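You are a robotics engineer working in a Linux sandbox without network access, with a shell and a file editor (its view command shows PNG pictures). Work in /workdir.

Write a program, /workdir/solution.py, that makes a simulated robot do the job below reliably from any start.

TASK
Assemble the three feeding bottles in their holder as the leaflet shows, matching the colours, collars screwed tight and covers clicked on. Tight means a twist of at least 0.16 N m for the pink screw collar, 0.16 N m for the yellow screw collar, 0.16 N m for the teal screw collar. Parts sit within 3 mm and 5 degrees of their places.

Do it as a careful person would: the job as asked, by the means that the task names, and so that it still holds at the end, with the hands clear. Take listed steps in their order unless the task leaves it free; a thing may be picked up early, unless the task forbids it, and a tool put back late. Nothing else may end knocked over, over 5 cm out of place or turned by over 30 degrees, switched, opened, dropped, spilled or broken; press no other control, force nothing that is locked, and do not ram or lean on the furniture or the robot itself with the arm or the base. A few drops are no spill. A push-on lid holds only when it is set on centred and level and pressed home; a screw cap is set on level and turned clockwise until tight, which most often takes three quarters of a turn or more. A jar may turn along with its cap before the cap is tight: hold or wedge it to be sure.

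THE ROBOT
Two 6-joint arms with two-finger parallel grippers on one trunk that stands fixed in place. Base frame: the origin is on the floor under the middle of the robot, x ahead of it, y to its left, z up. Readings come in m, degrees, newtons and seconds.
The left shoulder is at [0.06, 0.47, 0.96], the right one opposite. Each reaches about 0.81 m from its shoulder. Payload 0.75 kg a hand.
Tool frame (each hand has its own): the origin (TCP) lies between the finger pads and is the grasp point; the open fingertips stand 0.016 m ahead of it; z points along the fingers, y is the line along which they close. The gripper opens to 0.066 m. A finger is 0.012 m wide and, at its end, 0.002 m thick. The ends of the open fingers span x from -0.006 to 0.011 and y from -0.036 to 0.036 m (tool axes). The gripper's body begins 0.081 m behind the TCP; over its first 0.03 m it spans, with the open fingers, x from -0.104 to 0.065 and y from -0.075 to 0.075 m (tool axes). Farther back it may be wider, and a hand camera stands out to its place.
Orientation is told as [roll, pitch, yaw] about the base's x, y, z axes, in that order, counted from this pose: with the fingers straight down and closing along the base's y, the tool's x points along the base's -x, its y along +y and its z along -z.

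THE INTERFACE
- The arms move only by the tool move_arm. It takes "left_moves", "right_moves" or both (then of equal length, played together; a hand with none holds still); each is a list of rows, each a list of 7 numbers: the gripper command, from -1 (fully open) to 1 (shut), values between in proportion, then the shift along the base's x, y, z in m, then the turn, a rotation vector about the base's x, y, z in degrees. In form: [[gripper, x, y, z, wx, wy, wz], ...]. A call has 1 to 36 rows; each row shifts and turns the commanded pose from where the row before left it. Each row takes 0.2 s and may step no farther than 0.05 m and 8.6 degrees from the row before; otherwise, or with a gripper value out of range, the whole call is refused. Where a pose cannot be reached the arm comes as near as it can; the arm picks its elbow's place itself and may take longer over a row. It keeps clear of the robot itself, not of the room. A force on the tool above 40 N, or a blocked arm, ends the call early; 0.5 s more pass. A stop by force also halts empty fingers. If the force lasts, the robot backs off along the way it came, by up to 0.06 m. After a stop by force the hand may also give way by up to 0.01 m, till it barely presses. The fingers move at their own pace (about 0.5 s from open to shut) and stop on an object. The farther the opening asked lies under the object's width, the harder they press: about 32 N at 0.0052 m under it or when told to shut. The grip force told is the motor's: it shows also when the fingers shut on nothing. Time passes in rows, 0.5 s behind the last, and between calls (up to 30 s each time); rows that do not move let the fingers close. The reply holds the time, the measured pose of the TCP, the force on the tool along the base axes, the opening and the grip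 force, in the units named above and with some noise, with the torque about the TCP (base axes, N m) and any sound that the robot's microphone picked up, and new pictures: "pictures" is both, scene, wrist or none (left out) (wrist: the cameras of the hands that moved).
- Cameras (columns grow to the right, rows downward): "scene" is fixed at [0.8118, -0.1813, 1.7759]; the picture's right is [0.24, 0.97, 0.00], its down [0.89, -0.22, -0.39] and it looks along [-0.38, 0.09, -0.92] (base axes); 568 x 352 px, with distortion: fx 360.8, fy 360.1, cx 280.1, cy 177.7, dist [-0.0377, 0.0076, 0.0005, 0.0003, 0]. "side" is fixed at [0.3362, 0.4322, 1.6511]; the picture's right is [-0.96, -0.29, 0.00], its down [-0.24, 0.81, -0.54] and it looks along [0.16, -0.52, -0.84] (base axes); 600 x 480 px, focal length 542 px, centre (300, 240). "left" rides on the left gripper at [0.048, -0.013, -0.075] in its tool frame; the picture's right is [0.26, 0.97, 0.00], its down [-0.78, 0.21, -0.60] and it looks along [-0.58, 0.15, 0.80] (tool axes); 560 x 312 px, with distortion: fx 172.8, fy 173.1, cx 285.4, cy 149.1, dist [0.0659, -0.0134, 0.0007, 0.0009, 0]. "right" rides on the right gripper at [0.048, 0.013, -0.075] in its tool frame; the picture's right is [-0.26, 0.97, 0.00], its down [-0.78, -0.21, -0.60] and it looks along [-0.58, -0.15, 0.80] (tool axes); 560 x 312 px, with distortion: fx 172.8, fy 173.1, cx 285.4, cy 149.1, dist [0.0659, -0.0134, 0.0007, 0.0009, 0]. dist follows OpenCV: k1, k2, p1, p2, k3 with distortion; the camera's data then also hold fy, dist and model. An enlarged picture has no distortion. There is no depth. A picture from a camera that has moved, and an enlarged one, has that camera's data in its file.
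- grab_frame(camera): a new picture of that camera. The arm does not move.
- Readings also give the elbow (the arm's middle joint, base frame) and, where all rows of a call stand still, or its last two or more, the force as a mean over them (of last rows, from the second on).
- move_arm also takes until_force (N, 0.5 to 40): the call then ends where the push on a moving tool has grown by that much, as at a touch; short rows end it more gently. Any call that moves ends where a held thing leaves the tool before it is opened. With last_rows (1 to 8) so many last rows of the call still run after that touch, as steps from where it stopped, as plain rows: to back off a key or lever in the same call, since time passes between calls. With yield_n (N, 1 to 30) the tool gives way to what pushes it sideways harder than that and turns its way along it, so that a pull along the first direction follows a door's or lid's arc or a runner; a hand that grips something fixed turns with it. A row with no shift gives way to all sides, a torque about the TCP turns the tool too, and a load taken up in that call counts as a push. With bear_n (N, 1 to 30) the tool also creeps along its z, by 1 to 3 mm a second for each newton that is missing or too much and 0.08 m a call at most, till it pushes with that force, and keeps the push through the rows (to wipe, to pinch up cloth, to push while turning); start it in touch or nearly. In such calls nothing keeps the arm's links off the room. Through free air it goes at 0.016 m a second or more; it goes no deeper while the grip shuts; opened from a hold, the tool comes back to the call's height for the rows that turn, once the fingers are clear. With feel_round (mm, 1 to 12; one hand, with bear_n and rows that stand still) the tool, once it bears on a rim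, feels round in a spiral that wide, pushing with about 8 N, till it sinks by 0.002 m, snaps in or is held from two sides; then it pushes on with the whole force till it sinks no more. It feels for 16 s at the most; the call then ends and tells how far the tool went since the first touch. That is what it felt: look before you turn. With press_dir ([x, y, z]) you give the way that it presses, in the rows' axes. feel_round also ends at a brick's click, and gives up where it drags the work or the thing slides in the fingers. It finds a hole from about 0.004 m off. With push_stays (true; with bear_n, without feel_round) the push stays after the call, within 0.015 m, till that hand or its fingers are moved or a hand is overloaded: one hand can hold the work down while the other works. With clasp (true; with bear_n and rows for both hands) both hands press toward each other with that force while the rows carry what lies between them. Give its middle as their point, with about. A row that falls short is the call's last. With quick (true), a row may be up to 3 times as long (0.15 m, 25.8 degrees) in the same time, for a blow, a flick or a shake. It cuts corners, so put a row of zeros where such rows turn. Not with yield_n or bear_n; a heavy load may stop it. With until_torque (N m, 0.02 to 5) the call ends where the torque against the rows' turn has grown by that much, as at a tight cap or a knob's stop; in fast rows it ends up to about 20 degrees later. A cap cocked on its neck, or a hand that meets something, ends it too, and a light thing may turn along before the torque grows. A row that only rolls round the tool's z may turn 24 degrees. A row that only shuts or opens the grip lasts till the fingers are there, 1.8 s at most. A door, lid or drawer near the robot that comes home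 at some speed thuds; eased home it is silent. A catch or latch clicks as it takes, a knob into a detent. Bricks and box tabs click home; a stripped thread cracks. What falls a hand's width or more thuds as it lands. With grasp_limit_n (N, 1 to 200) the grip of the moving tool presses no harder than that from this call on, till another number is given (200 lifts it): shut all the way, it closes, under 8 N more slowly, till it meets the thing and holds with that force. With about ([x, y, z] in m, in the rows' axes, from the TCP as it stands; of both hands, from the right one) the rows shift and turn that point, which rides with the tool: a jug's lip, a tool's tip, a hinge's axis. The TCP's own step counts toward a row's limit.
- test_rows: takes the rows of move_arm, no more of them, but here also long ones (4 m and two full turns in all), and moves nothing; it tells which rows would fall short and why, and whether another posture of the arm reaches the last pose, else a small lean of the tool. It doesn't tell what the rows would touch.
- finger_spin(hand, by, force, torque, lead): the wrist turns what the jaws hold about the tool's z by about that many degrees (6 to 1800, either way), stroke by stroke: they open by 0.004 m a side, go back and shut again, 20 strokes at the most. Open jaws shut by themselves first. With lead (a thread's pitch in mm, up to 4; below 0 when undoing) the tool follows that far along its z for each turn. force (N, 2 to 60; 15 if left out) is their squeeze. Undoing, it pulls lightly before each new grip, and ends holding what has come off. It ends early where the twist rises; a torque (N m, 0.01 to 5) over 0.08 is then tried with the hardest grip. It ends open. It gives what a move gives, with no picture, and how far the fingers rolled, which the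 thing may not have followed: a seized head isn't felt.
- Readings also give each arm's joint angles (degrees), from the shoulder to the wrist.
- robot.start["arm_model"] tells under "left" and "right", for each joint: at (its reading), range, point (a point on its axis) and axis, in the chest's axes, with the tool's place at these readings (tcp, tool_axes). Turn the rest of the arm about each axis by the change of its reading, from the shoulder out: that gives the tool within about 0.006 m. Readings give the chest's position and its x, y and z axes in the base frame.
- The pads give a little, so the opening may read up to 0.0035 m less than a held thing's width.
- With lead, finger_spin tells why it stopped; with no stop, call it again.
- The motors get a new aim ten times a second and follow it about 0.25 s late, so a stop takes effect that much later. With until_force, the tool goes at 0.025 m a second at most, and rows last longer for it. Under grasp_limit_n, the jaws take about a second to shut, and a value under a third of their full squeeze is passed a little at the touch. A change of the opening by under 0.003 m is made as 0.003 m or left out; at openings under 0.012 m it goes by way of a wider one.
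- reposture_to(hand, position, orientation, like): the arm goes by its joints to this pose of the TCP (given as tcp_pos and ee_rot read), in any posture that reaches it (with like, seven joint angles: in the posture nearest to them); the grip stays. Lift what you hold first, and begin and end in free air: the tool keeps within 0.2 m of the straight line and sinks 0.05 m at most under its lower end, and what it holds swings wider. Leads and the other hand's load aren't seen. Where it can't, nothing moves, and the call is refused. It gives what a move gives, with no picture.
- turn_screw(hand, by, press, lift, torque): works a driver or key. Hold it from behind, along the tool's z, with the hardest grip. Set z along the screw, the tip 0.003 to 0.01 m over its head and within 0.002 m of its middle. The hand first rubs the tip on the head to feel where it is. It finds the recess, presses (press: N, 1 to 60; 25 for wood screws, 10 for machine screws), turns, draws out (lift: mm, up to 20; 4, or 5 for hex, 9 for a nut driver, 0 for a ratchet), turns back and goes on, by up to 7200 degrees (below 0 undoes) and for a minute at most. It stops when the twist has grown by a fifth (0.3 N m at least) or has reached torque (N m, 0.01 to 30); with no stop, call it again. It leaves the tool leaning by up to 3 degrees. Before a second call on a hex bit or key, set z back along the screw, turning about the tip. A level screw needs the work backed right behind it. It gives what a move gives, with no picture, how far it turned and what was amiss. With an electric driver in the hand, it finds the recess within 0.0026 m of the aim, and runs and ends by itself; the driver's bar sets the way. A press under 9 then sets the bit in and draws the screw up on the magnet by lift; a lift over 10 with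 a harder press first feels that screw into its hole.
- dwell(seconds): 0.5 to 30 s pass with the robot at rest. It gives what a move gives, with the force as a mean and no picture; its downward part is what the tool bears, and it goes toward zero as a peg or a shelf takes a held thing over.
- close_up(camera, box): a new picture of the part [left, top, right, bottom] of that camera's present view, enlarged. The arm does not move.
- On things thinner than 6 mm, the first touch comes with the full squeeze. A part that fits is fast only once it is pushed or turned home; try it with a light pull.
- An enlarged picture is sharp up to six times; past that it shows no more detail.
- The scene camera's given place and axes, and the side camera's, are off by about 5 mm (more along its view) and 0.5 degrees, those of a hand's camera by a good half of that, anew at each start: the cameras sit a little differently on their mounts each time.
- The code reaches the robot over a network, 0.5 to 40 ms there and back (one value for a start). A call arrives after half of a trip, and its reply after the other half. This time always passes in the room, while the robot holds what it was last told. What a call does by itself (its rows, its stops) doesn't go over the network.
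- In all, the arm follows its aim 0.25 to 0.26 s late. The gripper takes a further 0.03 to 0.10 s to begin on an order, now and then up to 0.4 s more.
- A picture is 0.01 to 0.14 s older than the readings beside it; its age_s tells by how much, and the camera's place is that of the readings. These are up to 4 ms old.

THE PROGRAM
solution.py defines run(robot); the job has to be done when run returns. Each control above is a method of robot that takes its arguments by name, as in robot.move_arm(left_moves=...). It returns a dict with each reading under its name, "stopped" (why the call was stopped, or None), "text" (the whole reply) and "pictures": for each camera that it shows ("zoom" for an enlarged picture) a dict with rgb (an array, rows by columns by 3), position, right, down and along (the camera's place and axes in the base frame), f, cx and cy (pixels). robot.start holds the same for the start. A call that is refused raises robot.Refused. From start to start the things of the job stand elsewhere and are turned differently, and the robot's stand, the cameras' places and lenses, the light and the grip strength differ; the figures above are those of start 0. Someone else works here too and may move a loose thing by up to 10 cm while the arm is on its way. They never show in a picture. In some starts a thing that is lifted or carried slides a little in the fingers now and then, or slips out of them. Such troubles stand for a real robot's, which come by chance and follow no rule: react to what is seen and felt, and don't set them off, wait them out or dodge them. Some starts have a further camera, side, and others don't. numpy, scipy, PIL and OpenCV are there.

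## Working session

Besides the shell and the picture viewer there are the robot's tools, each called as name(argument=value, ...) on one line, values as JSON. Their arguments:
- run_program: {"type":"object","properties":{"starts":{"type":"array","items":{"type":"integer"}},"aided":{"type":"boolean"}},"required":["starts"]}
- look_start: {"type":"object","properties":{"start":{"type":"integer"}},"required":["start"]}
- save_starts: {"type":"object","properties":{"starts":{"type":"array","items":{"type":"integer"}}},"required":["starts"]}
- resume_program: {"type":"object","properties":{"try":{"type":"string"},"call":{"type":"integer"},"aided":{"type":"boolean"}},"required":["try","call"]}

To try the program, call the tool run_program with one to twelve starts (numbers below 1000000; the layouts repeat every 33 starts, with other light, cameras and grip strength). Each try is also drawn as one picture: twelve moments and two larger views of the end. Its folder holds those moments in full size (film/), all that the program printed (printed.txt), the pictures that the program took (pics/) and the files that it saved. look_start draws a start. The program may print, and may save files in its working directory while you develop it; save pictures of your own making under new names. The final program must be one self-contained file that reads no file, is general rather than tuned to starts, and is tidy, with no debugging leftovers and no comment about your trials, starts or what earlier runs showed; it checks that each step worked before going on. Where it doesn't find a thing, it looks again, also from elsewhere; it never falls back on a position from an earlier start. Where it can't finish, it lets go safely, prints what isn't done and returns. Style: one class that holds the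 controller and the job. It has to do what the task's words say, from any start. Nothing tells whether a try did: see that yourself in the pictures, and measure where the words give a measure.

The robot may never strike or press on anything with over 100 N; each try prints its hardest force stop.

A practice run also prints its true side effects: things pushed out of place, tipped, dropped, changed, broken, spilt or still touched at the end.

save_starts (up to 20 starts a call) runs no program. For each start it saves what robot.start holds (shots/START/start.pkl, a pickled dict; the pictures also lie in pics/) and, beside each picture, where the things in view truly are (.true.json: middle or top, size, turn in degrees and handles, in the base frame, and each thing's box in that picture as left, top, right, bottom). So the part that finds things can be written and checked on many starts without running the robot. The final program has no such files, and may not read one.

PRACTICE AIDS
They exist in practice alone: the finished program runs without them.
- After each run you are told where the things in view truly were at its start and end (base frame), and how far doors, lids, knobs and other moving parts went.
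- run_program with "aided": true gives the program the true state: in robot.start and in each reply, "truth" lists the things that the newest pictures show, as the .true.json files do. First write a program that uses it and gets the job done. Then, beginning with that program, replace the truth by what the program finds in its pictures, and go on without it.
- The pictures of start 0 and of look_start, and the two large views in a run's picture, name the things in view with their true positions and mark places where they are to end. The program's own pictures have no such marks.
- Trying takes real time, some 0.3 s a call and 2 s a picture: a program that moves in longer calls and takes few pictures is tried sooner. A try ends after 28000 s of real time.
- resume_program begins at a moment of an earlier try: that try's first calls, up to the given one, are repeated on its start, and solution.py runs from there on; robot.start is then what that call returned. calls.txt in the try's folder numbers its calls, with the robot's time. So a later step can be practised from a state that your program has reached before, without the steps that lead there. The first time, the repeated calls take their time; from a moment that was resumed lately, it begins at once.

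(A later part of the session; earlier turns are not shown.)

```bash
cd /workdir/dev; cat src/40_vision.py
```

```text
# ---------------------------------------------------------------- pictures

def picture_pose(picture):
    left, _, right = np.linalg.svd(np.c_[picture["right"], picture["down"], picture["along"]])
    return frame(picture["position"], left @ right)


def lens_of(picture):
    return Record(f=np.array([picture["f"], picture.get("fy", picture["f"])]), dist=picture.get("dist"),
                  centre=np.array([picture["cx"], picture["cy"]]) - 0.5, size=np.array(picture["rgb"].shape[1::-1]))


def make_view(picture, gain, T):
    """A picture, colour balanced, with its lens and the camera's pose."""
    rgb = cv2.GaussianBlur(picture["rgb"].astype(np.float32), (0, 0), 0.7) * np.float32(gain)
    code = tint_code(rgb)
    seen = (1 - PAINT_ODDS[code, PAINT["dark"]]) * (picture["rgb"].max(-1) > 0)
    return Record(**vars(lens_of(picture)), T=T, rgb=rgb, code=code, seen=seen.astype(np.float32), doubt=0.0)


def stitch(pictures):
    """Enlarged pictures of one fixed camera joined into one; what none of them shows is black."""
    f = pictures[0]["f"]
    corners = np.array([(corner - [p["cx"], p["cy"]]) * f / p["f"]
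                        for p in pictures for corner in (np.zeros(2), lens_of(p).size)])
    centre = -corners.min(0)
    width, height = np.ceil(np.ptp(corners, axis=0)).astype(int)
    canvas = np.zeros((height, width, 3), np.uint8)
    for p in pictures:
        scale = f / p["f"]
        shift = centre - 0.5 - scale * lens_of(p).centre
        cv2.warpAffine(p["rgb"], np.c_[np.eye(2) * scale, shift], (width, height), canvas,
                       borderMode=cv2.BORDER_TRANSPARENT)
    return dict(pictures[0], rgb=canvas, cx=centre[0], cy=centre[1])


def depth(view, points):
    return (points - view.T[:3, 3]) @ view.T[:3, 2]


def project(view, points):
    local = (points - view.T[:3, 3]) @ view.T[:3, :3]
    xy = local[..., :2] / np.maximum(local[..., 2:], 1e-3)
    if view.dist is not None:
        k1, k2, p1, p2 = view.dist[:4]
        x, y = np.moveaxis(np.clip(xy, -2, 2), -1, 0)
        r2 = np.minimum(x * x + y * y, 4)
        xy = xy * (1 + r2 * (k1 + r2 * k2))[..., None] + np.stack(
            [2 * p1 * x * y + p2 * (r2 + 2 * x * x), p1 * (r2 + 2 * y * y) + 2 * p2 * x * y], -1)
    return xy * view.f + view.centre


def in_view(view, pixels, border=2):
    return ((pixels >= border) & (pixels < view.size - 1 - border)).all(-1)


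def point_at_height(view, pixels, height):
    """Where the sight lines through pixels of an undistorted view come down to a height."""
    rays = np.concatenate([(pixels - view.centre) / view.f, np.ones_like(pixels[..., :1])], -1) @ view.T[:3, :3].T
    return view.T[:3, 3] + rays * (height - view.T[2, 3]) / np.minimum(rays[..., 2:], -1e-3)


def sample(image, pixels):
    pixels = np.float32(np.clip(pixels, -1e4, 1e4))
    return cv2.remap(image, pixels[..., 0], pixels[..., 1], cv2.INTER_LINEAR, borderMode=cv2.BORDER_REPLICATE)


def paint_map(view, paint):
    return PAINT_ODDS[view.code, paint].astype(np.float32) * view.seen


def box_corners(middle, half):
    return middle + half * (np.indices((2, 2, 2)).reshape(3, -1).T * 2 - 1)


def hide(view, points, margin=2):
    """Mark what lies within the outline of the points as telling nothing."""
    if (depth(view, points) > 0.01).all():
        outline = cv2.convexHull(np.int32(np.clip(project(view, points), -1e4, 1e4)))
        cv2.fillConvexPoly(view.seen, outline, 0)
        cv2.polylines(view.seen, [outline], True, 0, 2 * margin)


# ---------------------------------------------------------------- fitting shapes to edges
# An edge table has a row for each point on an edge: place, tangent, way out, inner paint, outer paint.

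def blocked(shape, section, points, eye):
    """Whether that section of the shape hides each point from the eye, all in the shape's frame."""
    rays = unit(eye - points)
    nearest = ((shape.middle - points) * rays).sum(1)
    chord = shape.radius ** 2 + shape.height ** 2 / 4 - norm(points + rays * nearest[:, None] - shape.middle) ** 2
    half = np.sqrt(np.maximum(chord, 0))
    enter, leave = np.maximum(nearest - half, 0.5 * MM), np.minimum(nearest + half, norm(eye - points))
    result = leave > enter
    reach = enter[result, None] + (leave - enter)[result, None] * np.linspace(0, 1, 48) ** 1.3
    result[result] = section[section_cells(shape, points[result, None] + rays[result, None] * reach[..., None])].any(1)
    return result


def shape_edges(shape, eye, spacing):
    """Edge table of the outline, creases and colour borders that the eye sees of a turned shape."""
    rows = []
    distance, bearing = np.hypot(eye[0], eye[1]), np.arctan2(eye[1], eye[0])
    paints = np.where(shape.paint == PAINT["glass"], PAINT["any"], shape.paint)

    def add(radius, height, angle, tangent, out, inner, outer):
        cos, sin, one = np.cos(angle), np.sin(angle), np.ones_like(angle)
        way = [-sin, cos, 0 * one] if tangent is None else [tangent[0] * cos, tangent[0] * sin, tangent[1] * one]
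        rows.append(np.stack([radius * cos, radius * sin, height * one, *way, out[0] * cos, out[0] * sin,
                              out[1] * one, inner * one, outer * one], 1))

    for k, (corner, end, along, normal, paint) in enumerate(
            zip(shape.start, shape.end, shape.along, shape.normal, paints)):
        radius, height = corner
        if radius > 0:
            along0, normal0, paint0 = shape.along[k - 1], shape.normal[k - 1], paints[k - 1]
            angle = bearing + np.linspace(0, 2 * np.pi, int(2 * np.pi * radius / spacing) + 6, endpoint=False)
            sight = np.c_[distance * np.cos(angle - bearing) - radius, np.full(len(angle), eye[2] - height)]
            facing0, facing = (sight @ np.c_[normal0, normal] / np.hypot(distance, eye[2] - height)).T
            convex = along0 @ normal > 0
            rim, both = convex & (facing0 * facing < 0), (facing0 > 0.12) & (facing > 0.12)
            add(radius, height, angle[rim], None, unit(normal0 + normal),
                np.where(facing0[rim] > 0, paint0, paint), PAINT["other"])
            if paint0 != paint:
                add(radius, height, angle[both], None, unit(along0 + along) * (1 if paint0 > paint else -1),
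                    max(paint0, paint), PAINT["other"])
            elif convex and along0 @ along < 0.75:
                add(radius, height, angle[both], None, unit(normal0 + normal), paint, PAINT["any"])
        count = int(norm(end - corner) / spacing + 0.5)
        if normal[0] > 0.05 and count:
            cosine = (normal[0] * radius + normal[1] * (height - eye[2])) / (normal[0] * max(distance, 1e-6))
            if abs(cosine) < 1:
                place = corner + (end - corner) * np.tile((np.arange(count) + 0.5) / count, 2)[:, None]
                add(*place.T, bearing + np.repeat([1, -1], count) * np.arccos(cosine), along, normal, paint,
                    PAINT["other"])
    edges = np.vstack(rows)
    edges = edges[~blocked(shape, shape.section, edges[:, :3] + edges[:, 6:9] * 0.5 * MM, eye)]
    if shape.main_paint == PAINT["glass"] and eye[2] > 0.3 * distance:
        add(*GLASS_FLOOR, bearing + np.arange(2, 2 * np.pi - 2, spacing / GLASS_FLOOR[0]), None, (1, 0), PAINT["any"],
            PAINT["other"])
        edges = np.vstack([edges, rows[-1][~blocked(shape, shape.opaque, rows[-1][:, :3], eye)]])
    return edges


def unblocked(edges, T, eye, others):
    """The rows of an edge table (frame T) that no other body, given as (shape, pose), hides."""
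    for shape, pose in others:
        to_shape = inverse(pose) @ T
        points = apply(to_shape, edges[:, :3] + edges[:, 6:9] * 0.5 * MM)
        edges = edges[~blocked(shape, shape.opaque, points, apply(to_shape, eye))]
    return edges


def stack_edges(members, others=(), spacing=2 * MM):
    """Edge model of shapes on one axis, given as (shape, height), that other bodies may hide."""
    def edges(T, eye):
        tables = []
        for shape, height in members:
            table = shape_edges(shape, eye - UP * height, spacing)
            table[:, 2] += height
            mates = [(mate, T @ frame(UP * level)) for mate, level in members if mate is not shape]
            tables.append(unblocked(table, T, eye, mates))
        return unblocked(np.vstack(tables), T, eye, others)
    return edges


def squeezed(model, direction, share):
    """An edge model pressed to a share of its width along a direction."""
    def edges(T, eye):
        local = direction @ T[:3, :3]
        scale = np.eye(3) + (share - 1) * np.outer(local, local)
        table = model(T, np.linalg.solve(scale, eye))
        return np.c_[table[:, :3] @ scale, table[:, 3:6] @ scale, table[:, 6:]]
    return edges


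def rectangle_edges(middle, half, inner, outer):
    tables = []
    for axis, sign in ((0, 1), (0, -1), (1, 1), (1, -1)):
        out, tangent = sign * np.eye(3)[axis], np.eye(3)[1 - axis]
        places = middle + out * half[axis] + tangent * np.arange(0.003 - half[1 - axis], half[1 - axis], 0.006)[:, None]
        tables.append(np.c_[places, np.tile(np.r_[tangent, out, PAINT[inner], PAINT[outer]], (len(places), 1))])
    return np.vstack(tables)


def board_edges(T, eye):
    """Edge model of the mat, the holder's plate and its coloured rings."""
    tables = [rectangle_edges(-0.8 * MM * UP, (0.1568, 0.347), "mat", "wood"),
              rectangle_edges(HOLDER[0] + UP * HOLDER[1], HOLDER[1], "white", "mat")]
    for colour, place in RING_PLACES.items():
        ring = shape_edges(SHAPES["ring", colour], eye - place[:3, 3], 4 * MM)
        ring[:, :3] += place[:3, 3]
        tables.append(ring[ring[:, 9] == PAINT[colour]])
    return np.vstack(tables)


def match_edges(view, edges, T, reach):
    """Search across each model edge, up to reach pixels, for the picture's edge.

    Returns the points, their pixel shifts per metre, the offsets found, their weights, and which are in sight.
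    """
    points = apply(T, edges[:, :3])
    pixels = project(view, points)
    keep = in_view(view, pixels) & (depth(view, points) > 0.01)
    edges, points, pixels = edges[keep], points[keep], pixels[keep]
    if not len(edges):
        return None
    slope = np.stack([project(view, points + step) - pixels for step in np.eye(3) * 1e-4], -1) / 1e-4
    tangent = unit(np.einsum("nij,nj->ni", slope, edges[:, 3:6] @ T[:3, :3].T))
    across = np.c_[tangent[:, 1], -tangent[:, 0]]
    outward = np.einsum("ni,nij,nj->n", across, slope, edges[:, 6:9] @ T[:3, :3].T)
    across[outward < 0] *= -1
    step = max(0.7, reach / 14)
    offsets = np.arange(-int(reach / step) - 5, int(reach / step) + 6) * step
    line = pixels[:, None] + across[:, None] * offsets[:, None]
    colours = (sample(view.rgb, line + tangent[:, None]) + sample(view.rgb, line - tangent[:, None])) / 2
    seen, code, offsets = sample(view.seen, line), tint_code(colours), offsets[4:-4]
    inner, outer = edges[:, 9:10].astype(int), edges[:, 10:11].astype(int)
    inside = PAINT_ODDS[code, inner].astype(np.float32)
    outside = np.where(outer == PAINT["other"], 1 - 0.6 * inside * (inner > 0), 0.3 + 0.7 * PAINT_ODDS[code, outer])
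    fits = np.maximum(inside[:, :-8], inside[:, 2:-6]) * np.maximum(outside[:, 8:], outside[:, 6:-2])
    fits += view.doubt * (1 - fits)
    clear = np.minimum(seen[:, :-8], np.where(outer == PAINT["any"], 1, seen[:, 8:]))
    contrast = norm(colours[:, 2:] - colours[:, :-2])
    before, here, after = contrast[:, 2:-4], contrast[:, 3:-3], contrast[:, 4:-2]
    score = here / (here + 14) * fits * clear * ((here >= before) & (here > after) & (here > 2.5))
    best = np.arange(len(edges)), np.argmax(score * np.exp(-0.7 * (offsets / reach) ** 2), 1)
    bend = np.minimum(before[best] - 2 * here[best] + after[best], -1e-6)
    found = offsets[best[1]] + step * np.clip(0.5 * (before[best] - after[best]) / bend, -0.5, 0.5)
    return (points, np.einsum("ni,nij->nj", across, slope), found, np.where(score[best] > 0.08, score[best], 0),
            clear[:, len(offsets) // 2] > 0.5)


def align(views, model, T, pivot, spread, reaches, grain=0.0):
    """Move a model from pose T until its edges fit the views.

    spread: how far T may be off (3 shifts of the pivot, 3 turns); reaches: the search widths in pixels;
    grain: the size, in metres, of the errors that the model itself has.
    """
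    start, prior = T @ frame(pivot), np.diag(np.asarray(spread, float) ** -2)
    fit = Record(T=T, support=0.0, count=0, information=prior)
    for reach in reaches:
        matches = [match_edges(view, model(fit.T, apply(inverse(fit.T), view.T[:3, 3])), fit.T, reach)
                   for view in views]
        if not any(matches):
            break
        points, slope, offset, weight, clear = map(np.concatenate, zip(*filter(None, matches)))
        pose = fit.T @ frame(pivot)
        jacobian, moved, step = np.c_[slope, np.cross(points - pose[:3, 3], slope)], difference(pose, start), np.zeros(6)
        sharp = np.maximum(0.6, grain * norm(slope))
        for share in (0.6, 0.35, 0.2, 0.15):
            scale = np.maximum(share * reach, sharp)
            trust = weight / (1 + ((offset - jacobian @ step) / scale) ** 2) ** 2 / (8 * scale ** 2)
            information = jacobian.T @ (jacobian * trust[:, None]) + prior
            step = np.linalg.solve(information, jacobian.T @ (trust * offset) - prior @ moved)
        good = (weight > 0) & clear & (np.abs(offset - jacobian @ step) < 2 * sharp)
        fit = Record(T=displaced(pose, step) @ frame(-pivot), support=good.sum() / max(clear.sum(), 20),
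                     count=int(good.sum()), information=information)
    return fit


# ---------------------------------------------------------------- finding shapes by their colours

def stencil(shape, elevation):
    """How a shape looks from that many degrees above its equator: flat points, their paints and weights.

    Points with negative weights form a halo round it, where its paint should not be.
    """
    if elevation not in shape.stencils:
        sight = np.array([np.cos(elevation * DEG), 0, np.sin(elevation * DEG)])
        axes = np.array([[0, 1, 0], [-sight[2], 0, sight[0]]])
        facets = []
        for start, end, normal, paint in zip(shape.start, shape.end, shape.normal, shape.paint):
            lower, upper, normals = (circle(*ring, 24) for ring in (start, end, normal))
            for k in np.flatnonzero((normals + np.roll(normals, 1, 0)) @ sight > 0):
                facet = np.array([lower[k - 1], lower[k], upper[k], upper[k - 1]]) - shape.middle
                facets.append(((paint != shape.main_paint, facet.mean(0) @ sight), facet @ axes.T, paint))
        image = np.zeros((141, 141), np.uint8)
        for _, facet, paint in sorted(facets, key=lambda entry: entry[0]):
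            cv2.fillConvexPoly(image, np.int32((facet / MM + 70) * 16), int(paint), shift=4)
        gap = cv2.distanceTransform(np.uint8(image == 0), cv2.DIST_L2, 3)
        pitch = 4 if shape.main_paint == PAINT["glass"] else 3
        rows, columns = np.nonzero(((gap == 0) | ((gap > 2) & (gap < 7)))[1::pitch, 1::pitch])
        rows, columns = rows * pitch + 1, columns * pitch + 1
        paints = image[rows, columns]
        weights = np.where(paints == 0, -0.6, np.where(paints == shape.main_paint, 1, 2.5)) * pitch ** 2
        shape.stencils[elevation] = (np.c_[columns - 70, rows - 70] * MM, np.where(paints, paints, shape.main_paint),
                                     weights)
    return shape.stencils[elevation]


def likeness(views, shape, T, shifts=np.zeros((1, 3))):
    """For each shift of pose T: the area (mm^2) of colour that the shape explains, and that as a share."""
    middle, axis = apply(T, shape.middle), T[:3, 2]
    total, sight_share, area = 0, 0, 0
    for view in views:
        sight = unit(view.T[:3, 3] - middle)
        flat, paints, weights = stencil(shape, 6 * int(round(np.arcsin(np.clip(sight @ axis, -1, 1)) / (6 * DEG))))
        sideways = unit(np.cross(axis, sight) + 1e-9)
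        pixels = project(view, middle + flat @ np.array([sideways, np.cross(sight, sideways)]) + shifts[:, None])
        columns, rows = np.moveaxis(np.clip(pixels + 0.5, 0, view.size - 1).astype(int), -1, 0)
        seen, body = view.seen[rows, columns] * in_view(view, pixels, 0), np.maximum(weights, 0)
        total = total + (seen * (PAINT_ODDS[view.code[rows, columns], paints] - 0.3 * (weights > 0))) @ weights
        sight_share, area = sight_share + seen @ body / body.sum(), area + seen @ body
    return total / np.maximum(sight_share, 1), total / (0.7 * np.maximum(area, 300)) * np.minimum(2 * sight_share, 1)


def grid_shifts(radius, pitch):
    line = np.arange(-round(radius / pitch), round(radius / pitch) + 1) * pitch
    shifts = np.stack(np.meshgrid(line, line, [0.0]), -1).reshape(-1, 3)
    return shifts[norm(shifts) < radius + pitch / 2]


def search(views, kind, shape, place, radius, board):
    """For each way that the part can rest, its best pose near a place, as (area explained, pose), best first."""
    def best(anchor, headings, tilts, supports, shifts):
        options = []
        for heading in headings if tilts[0] % 180 else [0]:
            T = resting_pose(shape, anchor, heading, tilts, board, supports)
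            scores = likeness(views, shape, T, shifts)[0]
            options.append((scores.max(), heading, frame(shifts[scores.argmax()]) @ T))
        return max(options, key=lambda option: option[0])

    def uneven(anchor, supports, span):
        return np.ptp(ground_height(apply(inverse(board), anchor + grid_shifts(span, span / 3)), supports)) > 0

    results = []
    for tilt, low, high in RESTS[kind]:
        leaning = 0 < tilt < 60
        supports = (BOARD, JIG, RACK) if leaning and kind == "tube" else (BOARD, JIG)
        props = supports[1:] if kind == "tube" else supports
        if leaning and not uneven(place, props, radius + 0.025):
            continue
        count = 24 if shape.height > 0.06 else 8 if leaning else 12
        pitch = 2 * np.pi / count
        _, heading, T = best(place, np.arange(count) * pitch, [tilt], None, grid_shifts(radius, max(radius / 4, 5 * MM)))
        anchor = apply(T, shape.anchor)
        if leaning and not uneven(anchor, props, 0.025):
            continue
        score, _, T = best(anchor, heading + np.arange(-2, 3) * pitch / 3, np.arange(low, high + 1, 3),
                           supports if tilt % 180 else None, grid_shifts(8 * MM, 2 * MM))
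        results.append((score, T))
    return sorted(results, key=lambda result: -result[0])


def blobs(view, paint, height, count):
    """Places at that height where a paint gathers, strongest first."""
    per_metre = view.f[0] / abs(view.T[2, 3] - height)
    size = int(per_metre * (0.04 if paint == PAINT["glass"] else 0.024)) | 1
    density = cv2.blur(paint_map(view, paint), (size, size))
    places = []
    for _ in range(count):
        _, peak, _, pixel = cv2.minMaxLoc(density)
        if peak < 0.15:
            break
        places.append(point_at_height(view, np.array(pixel, float), height))
        cv2.circle(density, pixel, int(1.2 * size), 0, -1)
    return places


def overlap(a, b):
    """Whether two parts would take up the same room."""
    points = apply(inverse(b.T) @ a.T, np.vstack([a.shape.skin, a.shape.anchor]))
    return norm(a.T[:3, 3] - b.T[:3, 3]) < 0.2 and shape_distance(b.shape, points).min() < -7 * MM


def search_widths(views, place, widest):
    """Narrowing search widths in pixels, from so many mm down, for something at a place."""
    per_metre = max(view.f[0] / norm(view.T[:3, 3] - place) for view in views)
    return np.maximum(per_metre * MM * np.array([w for w in (9, 6, 4, 2.5, 1.5, 1) if w <= widest]), 2)


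def sharpen(views, shape, T, spread, others=(), widest=6, squeeze=(UP, 1)):
    """A part's pose fitted to its edges, with measures of how well edges and colours agree."""
    fit = align(views, squeezed(stack_edges([(shape, 0)], others), *squeeze), T, shape.anchor, spread,
                search_widths(views, T[:3, 3], widest), 0.25 * MM)
    (area,), (share,) = likeness(views, shape, fit.T)
    return Record(shape=shape, T=fit.T, support=fit.support, share=share, score=area * fit.support,
                  quality=share * fit.support)


def rest_spread(T):
    return [0.006, 0.006, 0.004] + [0.06 if abs(T[2, 2]) > 0.999 else 0.2] * 3


def fit_part(views, kind, shape, place, radius, board, others=(), tries=2):
    """The part's best fitting poses near a place, found by colour and sharpened on its edges, best first."""
    options = search(views, kind, shape, place, radius, board)
    finds = [sharpen(views, shape, T, rest_spread(T), others) for score, T in options[:tries]
             if score > max(0.6 * options[0][0], 0) and likeness(views, shape, T)[1][0] > 0.15]
    return sorted(finds, key=lambda find: -find.score)


def find_parts(views, wanted, board):
    """Finds for the wanted (kind, colour) pairs, as far as the views show them."""
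    finds = []
    for kind, colour in sorted(set(wanted), key=str):
        shape, places = SHAPES[kind, colour], []
        for view in views:
            height = board[2, 3] + (0.035 if kind == "bottle" else 0.018)
            for place in blobs(view, shape.main_paint, height, 3 if kind in ("collar", "cover") else 7):
                if all(norm(place - other) > 0.015 for other in places):
                    places.append(place)
        for place in places:
            for find in fit_part(views, kind, shape, place, 0.03 if kind == "bottle" else 0.018, board)[:1]:
                find.kind, find.colour = kind, colour
                finds.append(find)
    chosen, wanted = [], list(wanted)
    for find in sorted(finds, key=lambda find: -find.quality * find.score ** 0.5 if find.score > 0 else 0):
        if find.quality > 0.1 and (find.kind, find.colour) in wanted and not any(overlap(find, c) for c in chosen):
            wanted.remove((find.kind, find.colour))
            chosen.append(find)
    return chosen


# ---------------------------------------------------------------- the board and the leaflet

def rough_board(view, height):
    """Pose of the blue mat in a view that need not be colour balanced."""
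    pitch = 0.005
    ground = np.stack(np.meshgrid(np.arange(0.1, 0.95, pitch), np.arange(-0.7, 0.7, pitch), [height], indexing="ij"),
                      -1)[:, :, 0]
    pixels = project(view, ground)
    blue = np.float32(np.clip(10 * blueness(sample(view.rgb, pixels)), -1, 1) * in_view(view, pixels))
    cells = np.moveaxis(np.mgrid[-50:51, -80:81], 0, -1) * pitch
    options = []
    for yaw in np.arange(-15, 16, 2.5) * DEG:
        outside = (np.abs(cells @ turn(2, yaw)[:2, :2]) - BOARD[1][:2]).max(-1)
        kernel = np.select([outside < -0.03, outside < 0, outside < 0.025], [0.2, 1, -1]).astype(np.float32)
        _, score, _, (column, row) = cv2.minMaxLoc(cv2.filter2D(blue, -1, kernel, borderType=cv2.BORDER_CONSTANT))
        options.append((score, frame(ground[row, column]) @ turn(2, yaw)))
    return max(options, key=lambda option: option[0])[1]


def blueness(rgb):
    return (rgb[..., 2] - rgb[..., 0]) / (rgb.sum(-1) + 90)


def mat_colour(view, board):
    """The colour that the mat has in a view, or None if too little of it shows."""
    points = apply(board, np.moveaxis(np.mgrid[-0.14:0.14:0.01, -0.33:0.33:0.01, 0:1], 0, -1)[:, :, 0])
    pixels = project(view, points)
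    colours = sample(view.rgb, pixels)[in_view(view, pixels) & (depth(view, points) > 0) & (sample(view.seen, pixels) > 0.5)]
    if len(colours) < 100:
        return None
    return np.median(colours[blueness(colours) >= 0.5 * np.percentile(blueness(colours), 90)], 0)


def leaflet_points(rise, side):
    """Points on the sheet, from the middle of its lower edge."""
    rise, side = np.broadcast_arrays(rise, side)
    return np.stack([rise * np.cos(LEAFLET_SLOPE), side, rise * np.sin(LEAFLET_SLOPE)], -1).reshape(-1, 3)


def find_leaflet(views, board):
    """Pose of the lower edge of the leaflet that stands behind the board, or None."""
    height, half = LEAFLET_SIZE[0], LEAFLET_SIZE[1] / 2
    rise, side = np.linspace(0.008, 0.7 * height, 12)[:, None], np.linspace(0.008 - half, half - 0.008, 24)
    rim = np.vstack([leaflet_points(0.008, side), leaflet_points(rise, side[[0, -1]])])
    beside = np.vstack([leaflet_points(0, side) - [0.012, 0, 0], leaflet_points(rise, side[[0, -1]] * 1.1)])
    shifts = np.moveaxis(np.mgrid[0.16:0.34:0.005, -0.4:0.4:0.008, 0:1], 0, -1).reshape(-1, 3) - UP * BOARD_THICKNESS
    maps = [paint_map(view, PAINT["glass"]) + paint_map(view, PAINT["cream"]) / 2 - paint_map(view, PAINT["wood"])
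            for view in views]
    options = []
    for yaw in np.arange(-24, 25, 2) * DEG:
        scores = 0
        for view, whiteness in zip(views, maps):
            for points, sign in ((rim, 1), (beside, -1)):
                pixels = project(view, apply(board, apply(turn(2, yaw), points) + shifts[:, None]))
                scores = scores + sign * (sample(whiteness, pixels) * in_view(view, pixels)).mean(1)
        options.append((scores.max(), board @ frame(shifts[scores.argmax()]) @ turn(2, yaw)))
    score, pose = max(options, key=lambda option: option[0])
    return pose if score > 0.5 else None


def hide_surroundings(view, board, leaflet):
    """Leave out the holder, the leaflet and, beyond the table, all that has no strong colour."""
    table = np.zeros(view.seen.shape, np.uint8)
    cv2.fillConvexPoly(table, cv2.convexHull(np.int32(project(view, apply(board, box_corners(*TABLE))))), 1)
    view.seen *= np.maximum(table, sum(paint_map(view, PAINT[paint]) for paint in COLOURS + ("blue",)).clip(0, 1))
    hide(view, apply(board, box_corners(*HOLDER)))
    for colour, place in RING_PLACES.items():
        hide(view, apply(board @ place, SHAPES["ring", colour].skin))
    if leaflet is not None:
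        sheet = leaflet_points(np.array([[0], [LEAFLET_SIZE[0] + 0.02]]), np.array([-0.5, 0.5]) * LEAFLET_SIZE[1])
        hide(view, apply(leaflet, np.vstack([sheet, sheet * [1.7, 1, 0]])), 4)
```

```bash
cd /workdir/dev; cat src/50_hand.py src/60_job.py
```

```text
# ---------------------------------------------------------------- the gripper and its grasps

FULL_GAP = 0.066
# Sections of a finger (mm, tool frame): z, x from and to, and y from and to beyond half the gap.
FINGER = np.array([(-70, -20, 22, 3, 25), (-35, -22, 27, 2, 25), (0, -11, 13, 0, 9), (16, -6, 6.5, 0, 2.5)])
# Boxes (mm, tool frame) round the rail, the two camera housings and the wrist.
HAND_BOXES = (((-28, -76, -112), (33, 76, -74)), ((-106, -24, -130), (-56, 24, -76)), ((38, -26, -97), (66, 26, -72)),
              ((-56, -26, -180), (26, 26, -112)), ((-36, -36, -235), (36, 36, -180)))
# Where each kind of part is taken (mm): height on its axis, how far ahead of the TCP that lies, its width there.
GRIPS = {"bottle": ((72, 3, 50), (55, 3, 50), (72, 9, 50)), "tube": ((77.5, 9, 36.2),), "teat": ((14, 10, 30.2),),
         "collar": ((13, 10, 47.2),), "cover": ((22, 4, 45.4), (22, 9, 45.4))}
GRIP_FORCES = {"bottle": 16, "tube": 14, "teat": 4, "collar": 16, "cover": 14}
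# For each kind (mm): its place above the bottle's foot, and how far over that place it clears what is there,
# is lined up, has entered, and is let go.
SEATS = {"bottle": (0, 40, 31, 14, 1), "tube": (29.8, 90, 22, 8, 8), "teat": (108.6, 26, 14, 1, 1),
         "collar": (94.4, 70, 28, 7, 7), "cover": (111.4, 54, 12, 2, 2)}


def hand_points(gap):
    """Points on the gripper's outside (tool frame), each with the room it needs and how much its room counts."""
    fingers = []
    for z in (16, 11, 5, -2, -10, -18, -26, -35, -46, -58, -70):
        x0, x1, y0, y1 = (np.interp(z, FINGER[:, 0], FINGER[:, k]) for k in range(1, 5))
        fingers += [(x, side * (y + gap / MM / 2), z) for x in np.linspace(x0, x1, 3 if z > -15 else 5)
                    for y in (y0, y1) for side in (1, -1)]
    body = []
    for low, high in HAND_BOXES:
        grid = np.stack(np.meshgrid(*(np.linspace(a, b, int((b - a) / 17) + 2) for a, b in zip(low, high))), -1)
        body.append(grid[((grid == low) | (grid == high)).any(-1)])
    points = np.vstack([fingers, *body]) * MM
    behind = 0.016 - points[:, 2]
    return np.c_[points, np.interp(behind, (0, 0.08), (MM, 4 * MM)), np.interp(behind, (0.01, 0.04), (4, 1))]


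def grasps(kind):
    """Tool poses in the part's frame, but for a turn about its axis, with their slant from its top and side."""
    rows = [(height * MM, ahead * MM, slant * DEG, roll) for height, ahead, _ in GRIPS[kind]
            for slant in range(0, 181, 5) for roll in (0, np.pi)]
    height, ahead, slant, roll = np.array(rows).T
    poses = tool_pose(UP * height[:, None], 0, slant, roll) @ frame(-UP * ahead[:, None])
    return poses, slant, roll == 0


def strain(q):
    """How awkward postures are: about 1 for each joint near a limit or a singularity, infinite beyond."""
    waist, shoulder, elbow, twist, pitch, roll = np.moveaxis(q / DEG, -1, 0)
    near = np.stack([(52 - elbow) / 14, (elbow - 128) / 20, (38 - pitch) / 14, (pitch - 90) / 20, (shoulder - 52) / 14,
                     (np.abs(waist) - 90) / 20, (np.abs(twist) - 90) / 45, (np.abs(roll) - 100) / 45])
    cost = (np.maximum(near, 0) ** 2).sum(0) + 0.15 * ((twist / 90) ** 2 + (roll / 90) ** 2)
    return np.where((near < 1.15).all(0), cost, np.inf)


def backed_off(T, distance):
    """Tool poses drawn back half along the fingers and half upward."""
    return frame(unit(UP - T[..., :3, 2]) * distance) @ T


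# ---------------------------------------------------------------- the controller and the job

class BottleJob:
    """Finds the parts, calibrates both arms with their cameras, and assembles the bottles step by step."""

    TABLE_HEIGHT_GUESS = 0.75
    PARKED = np.array([45, -35, 128, 0, 80, 0]) * DEG
    TURNS = turn(2, np.arange(0, 360, 7.5) * DEG)

    def __init__(self, robot):
        self.robot, self.reading = robot, robot.start
        self.arms = [self.make_arm(hand) for hand in HANDS]
        self.fixed_cameras = [Record(name=name, lens=lens_of(picture), T=picture_pose(picture), gain=None)
                              for name, picture in robot.start["pictures"].items() if name not in HANDS]
        self.board = self.leaflet = None
        self.loose = []
        self.stacks = {colour: [] for colour in COLOURS}

    def make_arm(self, hand):
        model = self.robot.start["arm_model"][hand]
        shoulder = np.add(self.robot.start["chest position"], model["point"][1])
        picture = self.robot.start["pictures"][hand]
        arm = Record(name=hand, side=np.sign(shoulder[1]), shoulder=shoulder, lens=lens_of(picture), gain=np.ones(3),
                     errors=np.zeros(15), sightings=[], lead=np.zeros(6), gap=FULL_GAP, held=None, grasp=None, squash=1)
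        arm.mount = inverse(self.read_pose(arm)) @ picture_pose(picture)
        arm.planned = arm.reached = self.joints(arm)
        return arm

    def note(self, *words):
        pass

    # ---- where the arms are

    def read_pose(self, arm):
        turned = Rotation.from_euler("xyz", self.reading[arm.name + "_ee_rot"], degrees=True).as_matrix()
        return frame(self.reading[arm.name + "_tcp_pos"], turned @ np.diag([-1.0, 1, -1]))

    def joints(self, arm):
        return solve_joints(frame(-arm.shoulder) @ self.read_pose(arm))

    def tool(self, arm, q=None, errors=None):
        """The tool's true pose for joint readings q (default: the present ones)."""
        errors = arm.errors if errors is None else errors
        return frame(arm.shoulder + errors[6:9]) @ forward((self.joints(arm) if q is None else q) + errors[:6])

    def joints_for(self, arm, T):
        return solve_joints(frame(-arm.shoulder - arm.errors[6:9]) @ T) - arm.errors[:6]

    def camera_mount(self, arm, errors=None):
        errors = arm.errors if errors is None else errors
        return arm.mount @ frame(errors[9:12], rotation(errors[12:]))

    def finger_gap(self, arm):
        return self.reading[arm.name + "_finger_gap"]

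    # ---- motion

    def follow(self, arm, path, blind=False, **options):
        """Lead the joints along a path, commanding each beyond its friction. Returns why it stopped, or None.

        The path starts where the arm is measured to be or, if blind, where the last path ended.
        """
        last, lead = arm.planned, arm.lead
        if not blind:
            last = self.joints(arm)
            lead = np.clip(lead - (last - arm.reached), -dead_band(last), dead_band(last))
        aim, rows = forward(last + lead), []
        grip = float(np.clip(1 - 2 * arm.gap / FULL_GAP, -1, 1))
        for q in path:
            lead, last = np.clip(lead + 10 * (q - last), -dead_band(q), dead_band(q)), q
            step = difference(forward(q + lead), aim)
            count = int(max(norm(step[:3]) / 0.049, norm(step[3:]) / (8.5 * DEG))) + 1
            rows += [[grip, *(step[:3] / count).tolist(), *(step[3:] / count / DEG).tolist()]] * count
            aim = forward(q + lead)
        for first in range(0, len(rows), 36):
            self.reading = self.robot.move_arm(**{arm.name + "_moves": rows[first:first + 36]}, **options)
            if self.reading["stopped"]:
                last, lead = self.joints(arm), np.zeros(6)
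                self.note("stopped:", self.reading["stopped"])
                break
        arm.planned, arm.lead, arm.reached = last, lead, self.joints(arm)
        return self.reading["stopped"]

    def move_joints(self, arm, corners, pace=1.0):
        """Go through joint-space corners, easing in and out."""
        corners = [self.joints(arm), *corners]
        path = np.vstack([np.linspace(a, b, 25) for a, b in zip(corners, corners[1:])])
        poses = forward(path)
        steps = np.array([difference(a, b) for a, b in zip(poses[1:], poses)])
        cost = np.max([norm(steps[:, :3]) / 0.042, norm(steps[:, 3:]) / (7.5 * DEG),
                       np.abs(np.diff(path, axis=0)).max(1) / (9 * DEG)], 0) / pace
        rows = np.r_[0, np.cumsum(cost + 1e-6)]
        speeds = np.r_[0.4, 0.75, np.ones(max(int(rows[-1] - 1.5), 0)), 0.7, 0.4, 0.15, 0]
        marks = np.cumsum(speeds) / speeds.sum() * rows[-1]
        return self.follow(arm, np.array([np.interp(marks, rows, joint) for joint in path.T]).T)

    def move_line(self, arm, T, step=0.012, blind=False, **options):
        start = self.tool(arm, arm.planned if blind else None)
        way = difference(T, start)
        count = int(max(norm(way[:3]) / step, norm(way[3:]) / (4 * DEG))) + 1
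        path = self.joints_for(arm, np.array([displaced(start, way * k / count) for k in range(1, count + 1)]))
        if np.isnan(path).any():
            raise RuntimeError("a pose is out of reach")
        return self.follow(arm, path, blind, **options)

    def settle(self, arm, T, sideways=0.7 * MM, upright=3 * MM, tries=4):
        """Correct until the tool is within these distances of T, sparing the shoulder, which sticks the most."""
        for _ in range(tries):
            q, error = self.joints(arm), difference(T, self.tool(arm))
            if self.bears(arm):
                error[2] = max(error[2], 0)
            level = abs(error[2]) < upright
            if level and norm(error[:2]) < sideways and norm(error[3:]) < 1.5 * DEG:
                break
            scale = np.array([0.2 * MM, 0.2 * MM, 2 * MM, 0.7 * DEG, 0.7 * DEG, DEG])
            damping = np.diag(1 / np.array([5, 0.08 if level else 5, 5, 5, 5, 5]) / DEG)
            self.follow(arm, [q + np.linalg.lstsq(np.vstack([jacobian_of(q) / scale[:, None], damping]),
                                                  np.r_[error / scale, np.zeros(6)], rcond=None)[0]])

    def bears(self, arm):
        """Whether the tool presses down on something, beyond what the joints' friction shows."""
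        return self.reading[arm.name + "_ft_force"][2] > 7.5

    def relax(self, arm):
        """Stop pressing: bring the command back to where the arm is."""
        self.follow(arm, [self.joints(arm)], blind=True)

    def set_gap(self, arm, gap, **options):
        arm.gap = gap
        self.reading = self.robot.move_arm(**{arm.name + "_moves": [[1 - 2 * gap / FULL_GAP] + [0.0] * 6]}, **options)

    def travel(self, arm, goal):
        """Go to a posture by the lowest way that keeps clear of everything."""
        for other in self.arms:
            if other is not arm:
                self.park(other)
        self.go_clear(arm, goal)

    def park(self, arm):
        goal = self.PARKED * [arm.side, 1, 1, 1, 1, 1]
        if np.abs(self.joints(arm) - goal).max() > 6 * DEG:
            self.go_clear(arm, goal)

    def go_clear(self, arm, goal):
        start = self.joints(arm)
        routes = [[goal]] if self.board is None else [
            [self.raised(arm, start, up), self.raised(arm, goal, down), goal]
            for up, down in ((0, 0), (0.04, 0.04), (0.09, 0.03), (0.03, 0.09), (0.09, 0.09), (0.15, 0.08),
                             (0.08, 0.15), (0.16, 0.16), (0.24, 0.24))]
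        best = (-np.inf, routes[0])
        for route in routes if self.board is not None else ():
            corners = [start, *route]
            path = np.vstack([np.linspace(a, b, int(np.abs(b - a).max() / (1.5 * DEG)) + 2)
                              for a, b in zip(corners, corners[1:])])
            poses = self.tool(arm, path)
            room = self.clearance(poses, self.moving_points(arm), cap=0.04)
            away = [norm(poses[:, :3, 3] - poses[end, :3, 3]) for end in (0, -1)]
            wanted = np.min([np.full(len(room), 0.025), room[0] - 2 * MM + 0.2 * away[0],
                             room[-1] - 2 * MM + 0.2 * away[1]], 0)
            best = max(best, ((room - wanted).min(), route), key=lambda option: option[0])
            if best[0] >= 0:
                break
        if self.move_joints(arm, best[1], 0.8 if arm.held else 1.0):
            raise RuntimeError("the arm was stopped on its way")

    def raised(self, arm, q, height):
        """The posture with the tool that much higher, drawn toward the shoulder if need be."""
        T = frame(UP * height) @ self.tool(arm, q)
        inward = unit((arm.shoulder - T[:3, 3] + HAND_LENGTH * T[:3, 2]) * [1, 1, 0])
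        options = self.joints_for(arm, frame(inward * np.arange(0, 0.2, 0.01)[:, None]) @ T)
        usable = np.flatnonzero(options[:, 2] >= min(q[2], 50 * DEG) - DEG)
        if height == 0 or not len(usable):
            return q
        higher = options[usable[0]]
        if higher[4] < 22 * DEG or np.abs(higher - q)[3:].max() > 45 * DEG:
            higher[3:] = q[3:]
        return higher

    # ---- keeping clear

    def ring_pose(self, colour):
        return self.board @ RING_PLACES[colour]

    def bodies(self, without=()):
        """Shape and pose of every ring and every part that no hand holds."""
        parts = self.loose + [part for stack in self.stacks.values() for part in stack]
        return ([(SHAPES["ring", colour], self.ring_pose(colour)) for colour in COLOURS]
                + [(part.shape, part.T) for part in parts if not any(part is other for other in without)])

    def moving_points(self, arm):
        if not arm.held:
            return hand_points(max(arm.gap, 0))
        load = apply(inverse(arm.grasp), arm.held.shape.skin[::2])
        return np.vstack([hand_points(self.finger_gap(arm)), np.c_[load, np.tile([0, 1], (len(load), 1))]])

    def clearance(self, poses, points, bodies=None, cap=0.02):
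        """For each pose, the least room that the points (with their needs and weights) have to spare."""
        world = (points[:, :3] @ np.swapaxes(poses[:, :3, :3], 1, 2) + poses[:, None, :3, 3]).reshape(-1, 3)
        local = apply(inverse(self.board), world)
        room = local[:, 2] + BOARD_THICKNESS
        low = np.flatnonzero(local[:, 2] < 2 * RACK[1][2] + cap + 0.005)
        for box in (BOARD, JIG, RACK):
            room[low] = np.minimum(room[low], box_distance(local[low], *box))
        if self.leaflet is not None:
            far = np.flatnonzero(local[:, 0] > 0.1)
            sheet = apply(inverse(self.leaflet @ turn(1, -LEAFLET_SLOPE)), world[far])
            half = np.array([*LEAFLET_SIZE, 0.1]) / 2
            room[far] = np.minimum(room[far], box_distance(sheet, half * [1, 0, -1], half) - 0.004)
        near = np.flatnonzero(world[:, 0] < 0.25)
        for arm in self.arms:
            for middle, half in ((arm.shoulder, (0.11, 0.11, 0.05)), (arm.shoulder * [1, 0, 0.5], (0.12, 0.62, 0.37))):
                room[near] = np.minimum(room[near], box_distance(world[near], middle, half))
        low = np.flatnonzero(local[:, 2] < 0.17 + cap)
        x, y = world[low, 0].copy(), world[low, 1].copy()
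        for shape, T in self.bodies() if bodies is None else bodies:
            middle = apply(T, shape.middle)
            span = shape.radius + shape.height / 2 * np.abs(T[:2, 2]) + cap + 0.005
            near = low[(np.abs(x - middle[0]) < span[0]) & (np.abs(y - middle[1]) < span[1])]
            room[near] = np.minimum(room[near], shape_distance(shape, apply(inverse(T), world[near])))
        return np.minimum(((room.reshape(len(poses), -1) - points[:, 3]) * points[:, 4]).min(1), cap)

    # ---- cameras

    def enlarged(self, camera, box):
        box = np.clip(box, 0, np.tile(camera.lens.size, 2))
        return self.robot.close_up(camera=camera.name, box=box.round(1).tolist())["pictures"]["zoom"]

    def whole_picture(self, camera):
        return self.robot.grab_frame(camera=camera.name)["pictures"][camera.name]

    def hand_view(self, arm, points=None, margin=0.012):
        """A view from the hand's camera, enlarged round the points if any are given. It carries the tool's pose."""
        if points is None:
            picture = self.whole_picture(arm)
        else:
            camera = Record(**vars(arm.lens), T=self.tool(arm) @ self.camera_mount(arm))
            pixels = np.clip(project(camera, points), 0, camera.size)
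            border = margin * camera.f[0] / max(np.median(depth(camera, points)), 0.05) + 4
            half = camera.size / 2 * np.clip(((np.ptp(pixels, axis=0) + 2 * border) / camera.size).max(), 0.22, 1)
            middle = np.clip((pixels.min(0) + pixels.max(0)) / 2, half, camera.size - half)
            picture = self.enlarged(arm, np.r_[middle - half, middle + half])
        q = solve_joints(frame(-arm.shoulder) @ picture_pose(picture) @ inverse(arm.mount))
        view = make_view(picture, arm.gain, self.tool(arm, q) @ self.camera_mount(arm))
        view.q, view.tool, view.picture, view.doubt = q, self.tool(arm, q), picture, 0.3
        return view

    def register(self, view, spread, reaches):
        """Correct a view's camera pose on the board's edges. Returns the fit."""
        fit = align([view], board_edges, self.board, apply(inverse(self.board), view.T[:3, 3]), spread, reaches)
        fit.camera = self.board @ inverse(fit.T) @ view.T
        return fit

    def find_board(self):
        """Take the board as the measure of all things, and place the fixed cameras by it."""
        views = []
        for camera in self.fixed_cameras:
            picture = self.whole_picture(camera)
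            view = make_view(picture, 1, camera.T)
            guess = rough_board(view, self.TABLE_HEIGHT_GUESS) if self.board is None else self.board
            colour = mat_colour(view, guess)
            if colour is None:
                continue
            view = make_view(picture, MAT_RGB / colour, camera.T)
            fit = align([view], board_edges, guess, np.zeros(3), [0.02, 0.02, 0.03, 0.012, 0.012, 0.05],
                        [10, 7, 5, 3, 2, 2])
            self.note("board", camera.name, fit.support, fit.count)
            if fit.support > 0.35:
                if self.board is None:
                    self.board = frame(fit.T[:3, 3]) @ turn(2, np.arctan2(fit.T[1, 0], fit.T[0, 0]))
                view.T = camera.T = self.board @ inverse(fit.T) @ camera.T
                camera.gain = MAT_RGB / colour
                views.append(view)
        self.fixed_cameras = [camera for camera in self.fixed_cameras if camera.gain is not None]
        if not views:
            raise RuntimeError("the work board is not to be seen")
        self.leaflet = find_leaflet(views, self.board)

    def overview(self, camera):
        """The table round the board in one sharp view, joined from enlarged pictures."""
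        lens = Record(**vars(camera.lens), T=camera.T)
        area = apply(self.board, np.moveaxis(np.mgrid[-0.21:0.38:0.02, -0.6:0.61:0.02, -0.01:0.12:0.11], 0, -1))
        pixels = project(lens, area.reshape(-1, 3))
        pixels = pixels[in_view(lens, pixels)]
        zoom = np.clip(900 * norm(camera.T[:3, 3] - self.board[:3, 3]) / lens.f[0], 1.5, 3.5)
        tile = lens.size / zoom
        low, high = pixels.min(0), np.maximum(pixels.max(0) - tile, pixels.min(0))
        pictures = []
        for corner in np.stack(np.meshgrid(*(np.linspace(a, b, int(np.ceil((b - a) / (0.94 * size))) + 1)
                                             for a, b, size in zip(low, high, tile))), -1).reshape(-1, 2):
            if ((pixels > corner + 6) & (pixels < corner + tile - 6)).all(1).any():
                pictures.append(self.enlarged(camera, np.r_[corner, corner + tile]))
        view = make_view(stitch(pictures), camera.gain, camera.T)
        view.T = camera.T = self.register(view, [0.004] * 3 + [0.004] * 3, [5, 3, 2, 2]).camera
        hide_surroundings(view, self.board, self.leaflet)
        return view

    def still_wanted(self):
        return [(kind, None if kind in ("tube", "teat") else colour)
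                for colour in COLOURS for kind in STEPS[len(self.stacks[colour]):]]

    def survey(self):
        """With both arms out of the way, find all the parts that are not yet in the holder."""
        for arm in self.arms:
            self.park(arm)
        views = [self.overview(camera) for camera in self.fixed_cameras]
        for view in views:
            for stack in self.stacks.values():
                for part in stack:
                    hide(view, apply(part.T, part.shape.skin))
        self.loose = find_parts(views, self.still_wanted(), self.board)
        return views

    # ---- calibration

    def calibrate(self, arm):
        """Learn where the arm truly is from how its camera sees the board in several postures."""
        colours = []
        for x, y, z, tilt, swing, roll in ((-0.1, 0.2, 0.24, 0, 0, 0), (-0.12, 0.08, 0.21, 10, -30, -50),
                                           (-0.12, 0.1, 0.2, 35, -25, -130), (-0.15, 0.05, 0.2, 25, 0, 0),
                                           (-0.1, 0.1, 0.2, 35, 20, 40), (-0.1, 0.22, 0.22, 20, 35, 70),
                                           (-0.05, 0.15, 0.21, 45, 15, 140)):
            place = apply(self.board, np.array([x, arm.side * y, z]))
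            outward = (place - arm.shoulder) * [1, 1, 0]
            T = tool_pose(place, np.arctan2(outward[1], outward[0]) + arm.side * swing * DEG, tilt * DEG,
                          arm.side * roll * DEG)
            options = self.joints_for(arm, frame(-outward * np.arange(0, 0.4, 0.02)[:, None]) @ T)
            usable = np.flatnonzero(options[:, 2] > 45 * DEG)
            if not len(usable):
                continue
            self.travel(arm, options[usable[0]])
            view = self.hand_view(arm)
            colour = mat_colour(make_view(view.picture, 1, view.T), self.board)
            if colour is not None:
                colours.append(colour)
                arm.gain = MAT_RGB / np.median(colours, 0)
                self.add_sighting(arm, view)
        if len(arm.sightings) < 4:
            raise RuntimeError(f"the {arm.name} hand's camera does not make out the board")

    def add_sighting(self, arm, seen):
        """Add a view of the board to the arm's calibration."""
        fits = []
        for nod, pan in ((0, 0), (0.05, 0), (-0.05, 0), (0, 0.05), (0, -0.05))[:1 if len(arm.sightings) > 3 else 5]:
            view = make_view(seen.picture, arm.gain, seen.T @ turn(0, nod) @ turn(1, pan))
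            fits.append(self.register(view, [0.02] * 3 + [0.06] * 3, [20, 14, 10, 6, 4, 3, 2, 2]))
        fit = max(fits, key=lambda fit: fit.count)
        self.note("sighting", arm.name, fit.count, fit.support, difference(fit.camera, seen.T) / np.repeat([MM, DEG], 3))
        if fit.count < 100 or fit.support < 0.4:
            return
        covariance = np.linalg.inv(fit.information) + np.diag(np.repeat([0.8 * MM, 0.15 * DEG], 3) ** 2)
        arm.sightings.append((seen.q, fit.camera, np.linalg.inv(np.linalg.cholesky(covariance))))
        spread = np.r_[np.array([1.5, 1.5, 1.5, 3, 3, 3]) * DEG, [0.015] * 3, [0.003] * 3, [0.35 * DEG] * 3]

        def misfit(scaled):
            errors = scaled * spread
            mount = self.camera_mount(arm, errors)
            return np.concatenate([scaled] + [weight @ difference(self.tool(arm, q, errors) @ mount, camera)
                                              for q, camera, weight in arm.sightings])

        arm.errors = least_squares(misfit, arm.errors / spread, loss="soft_l1", f_scale=2).x * spread
```

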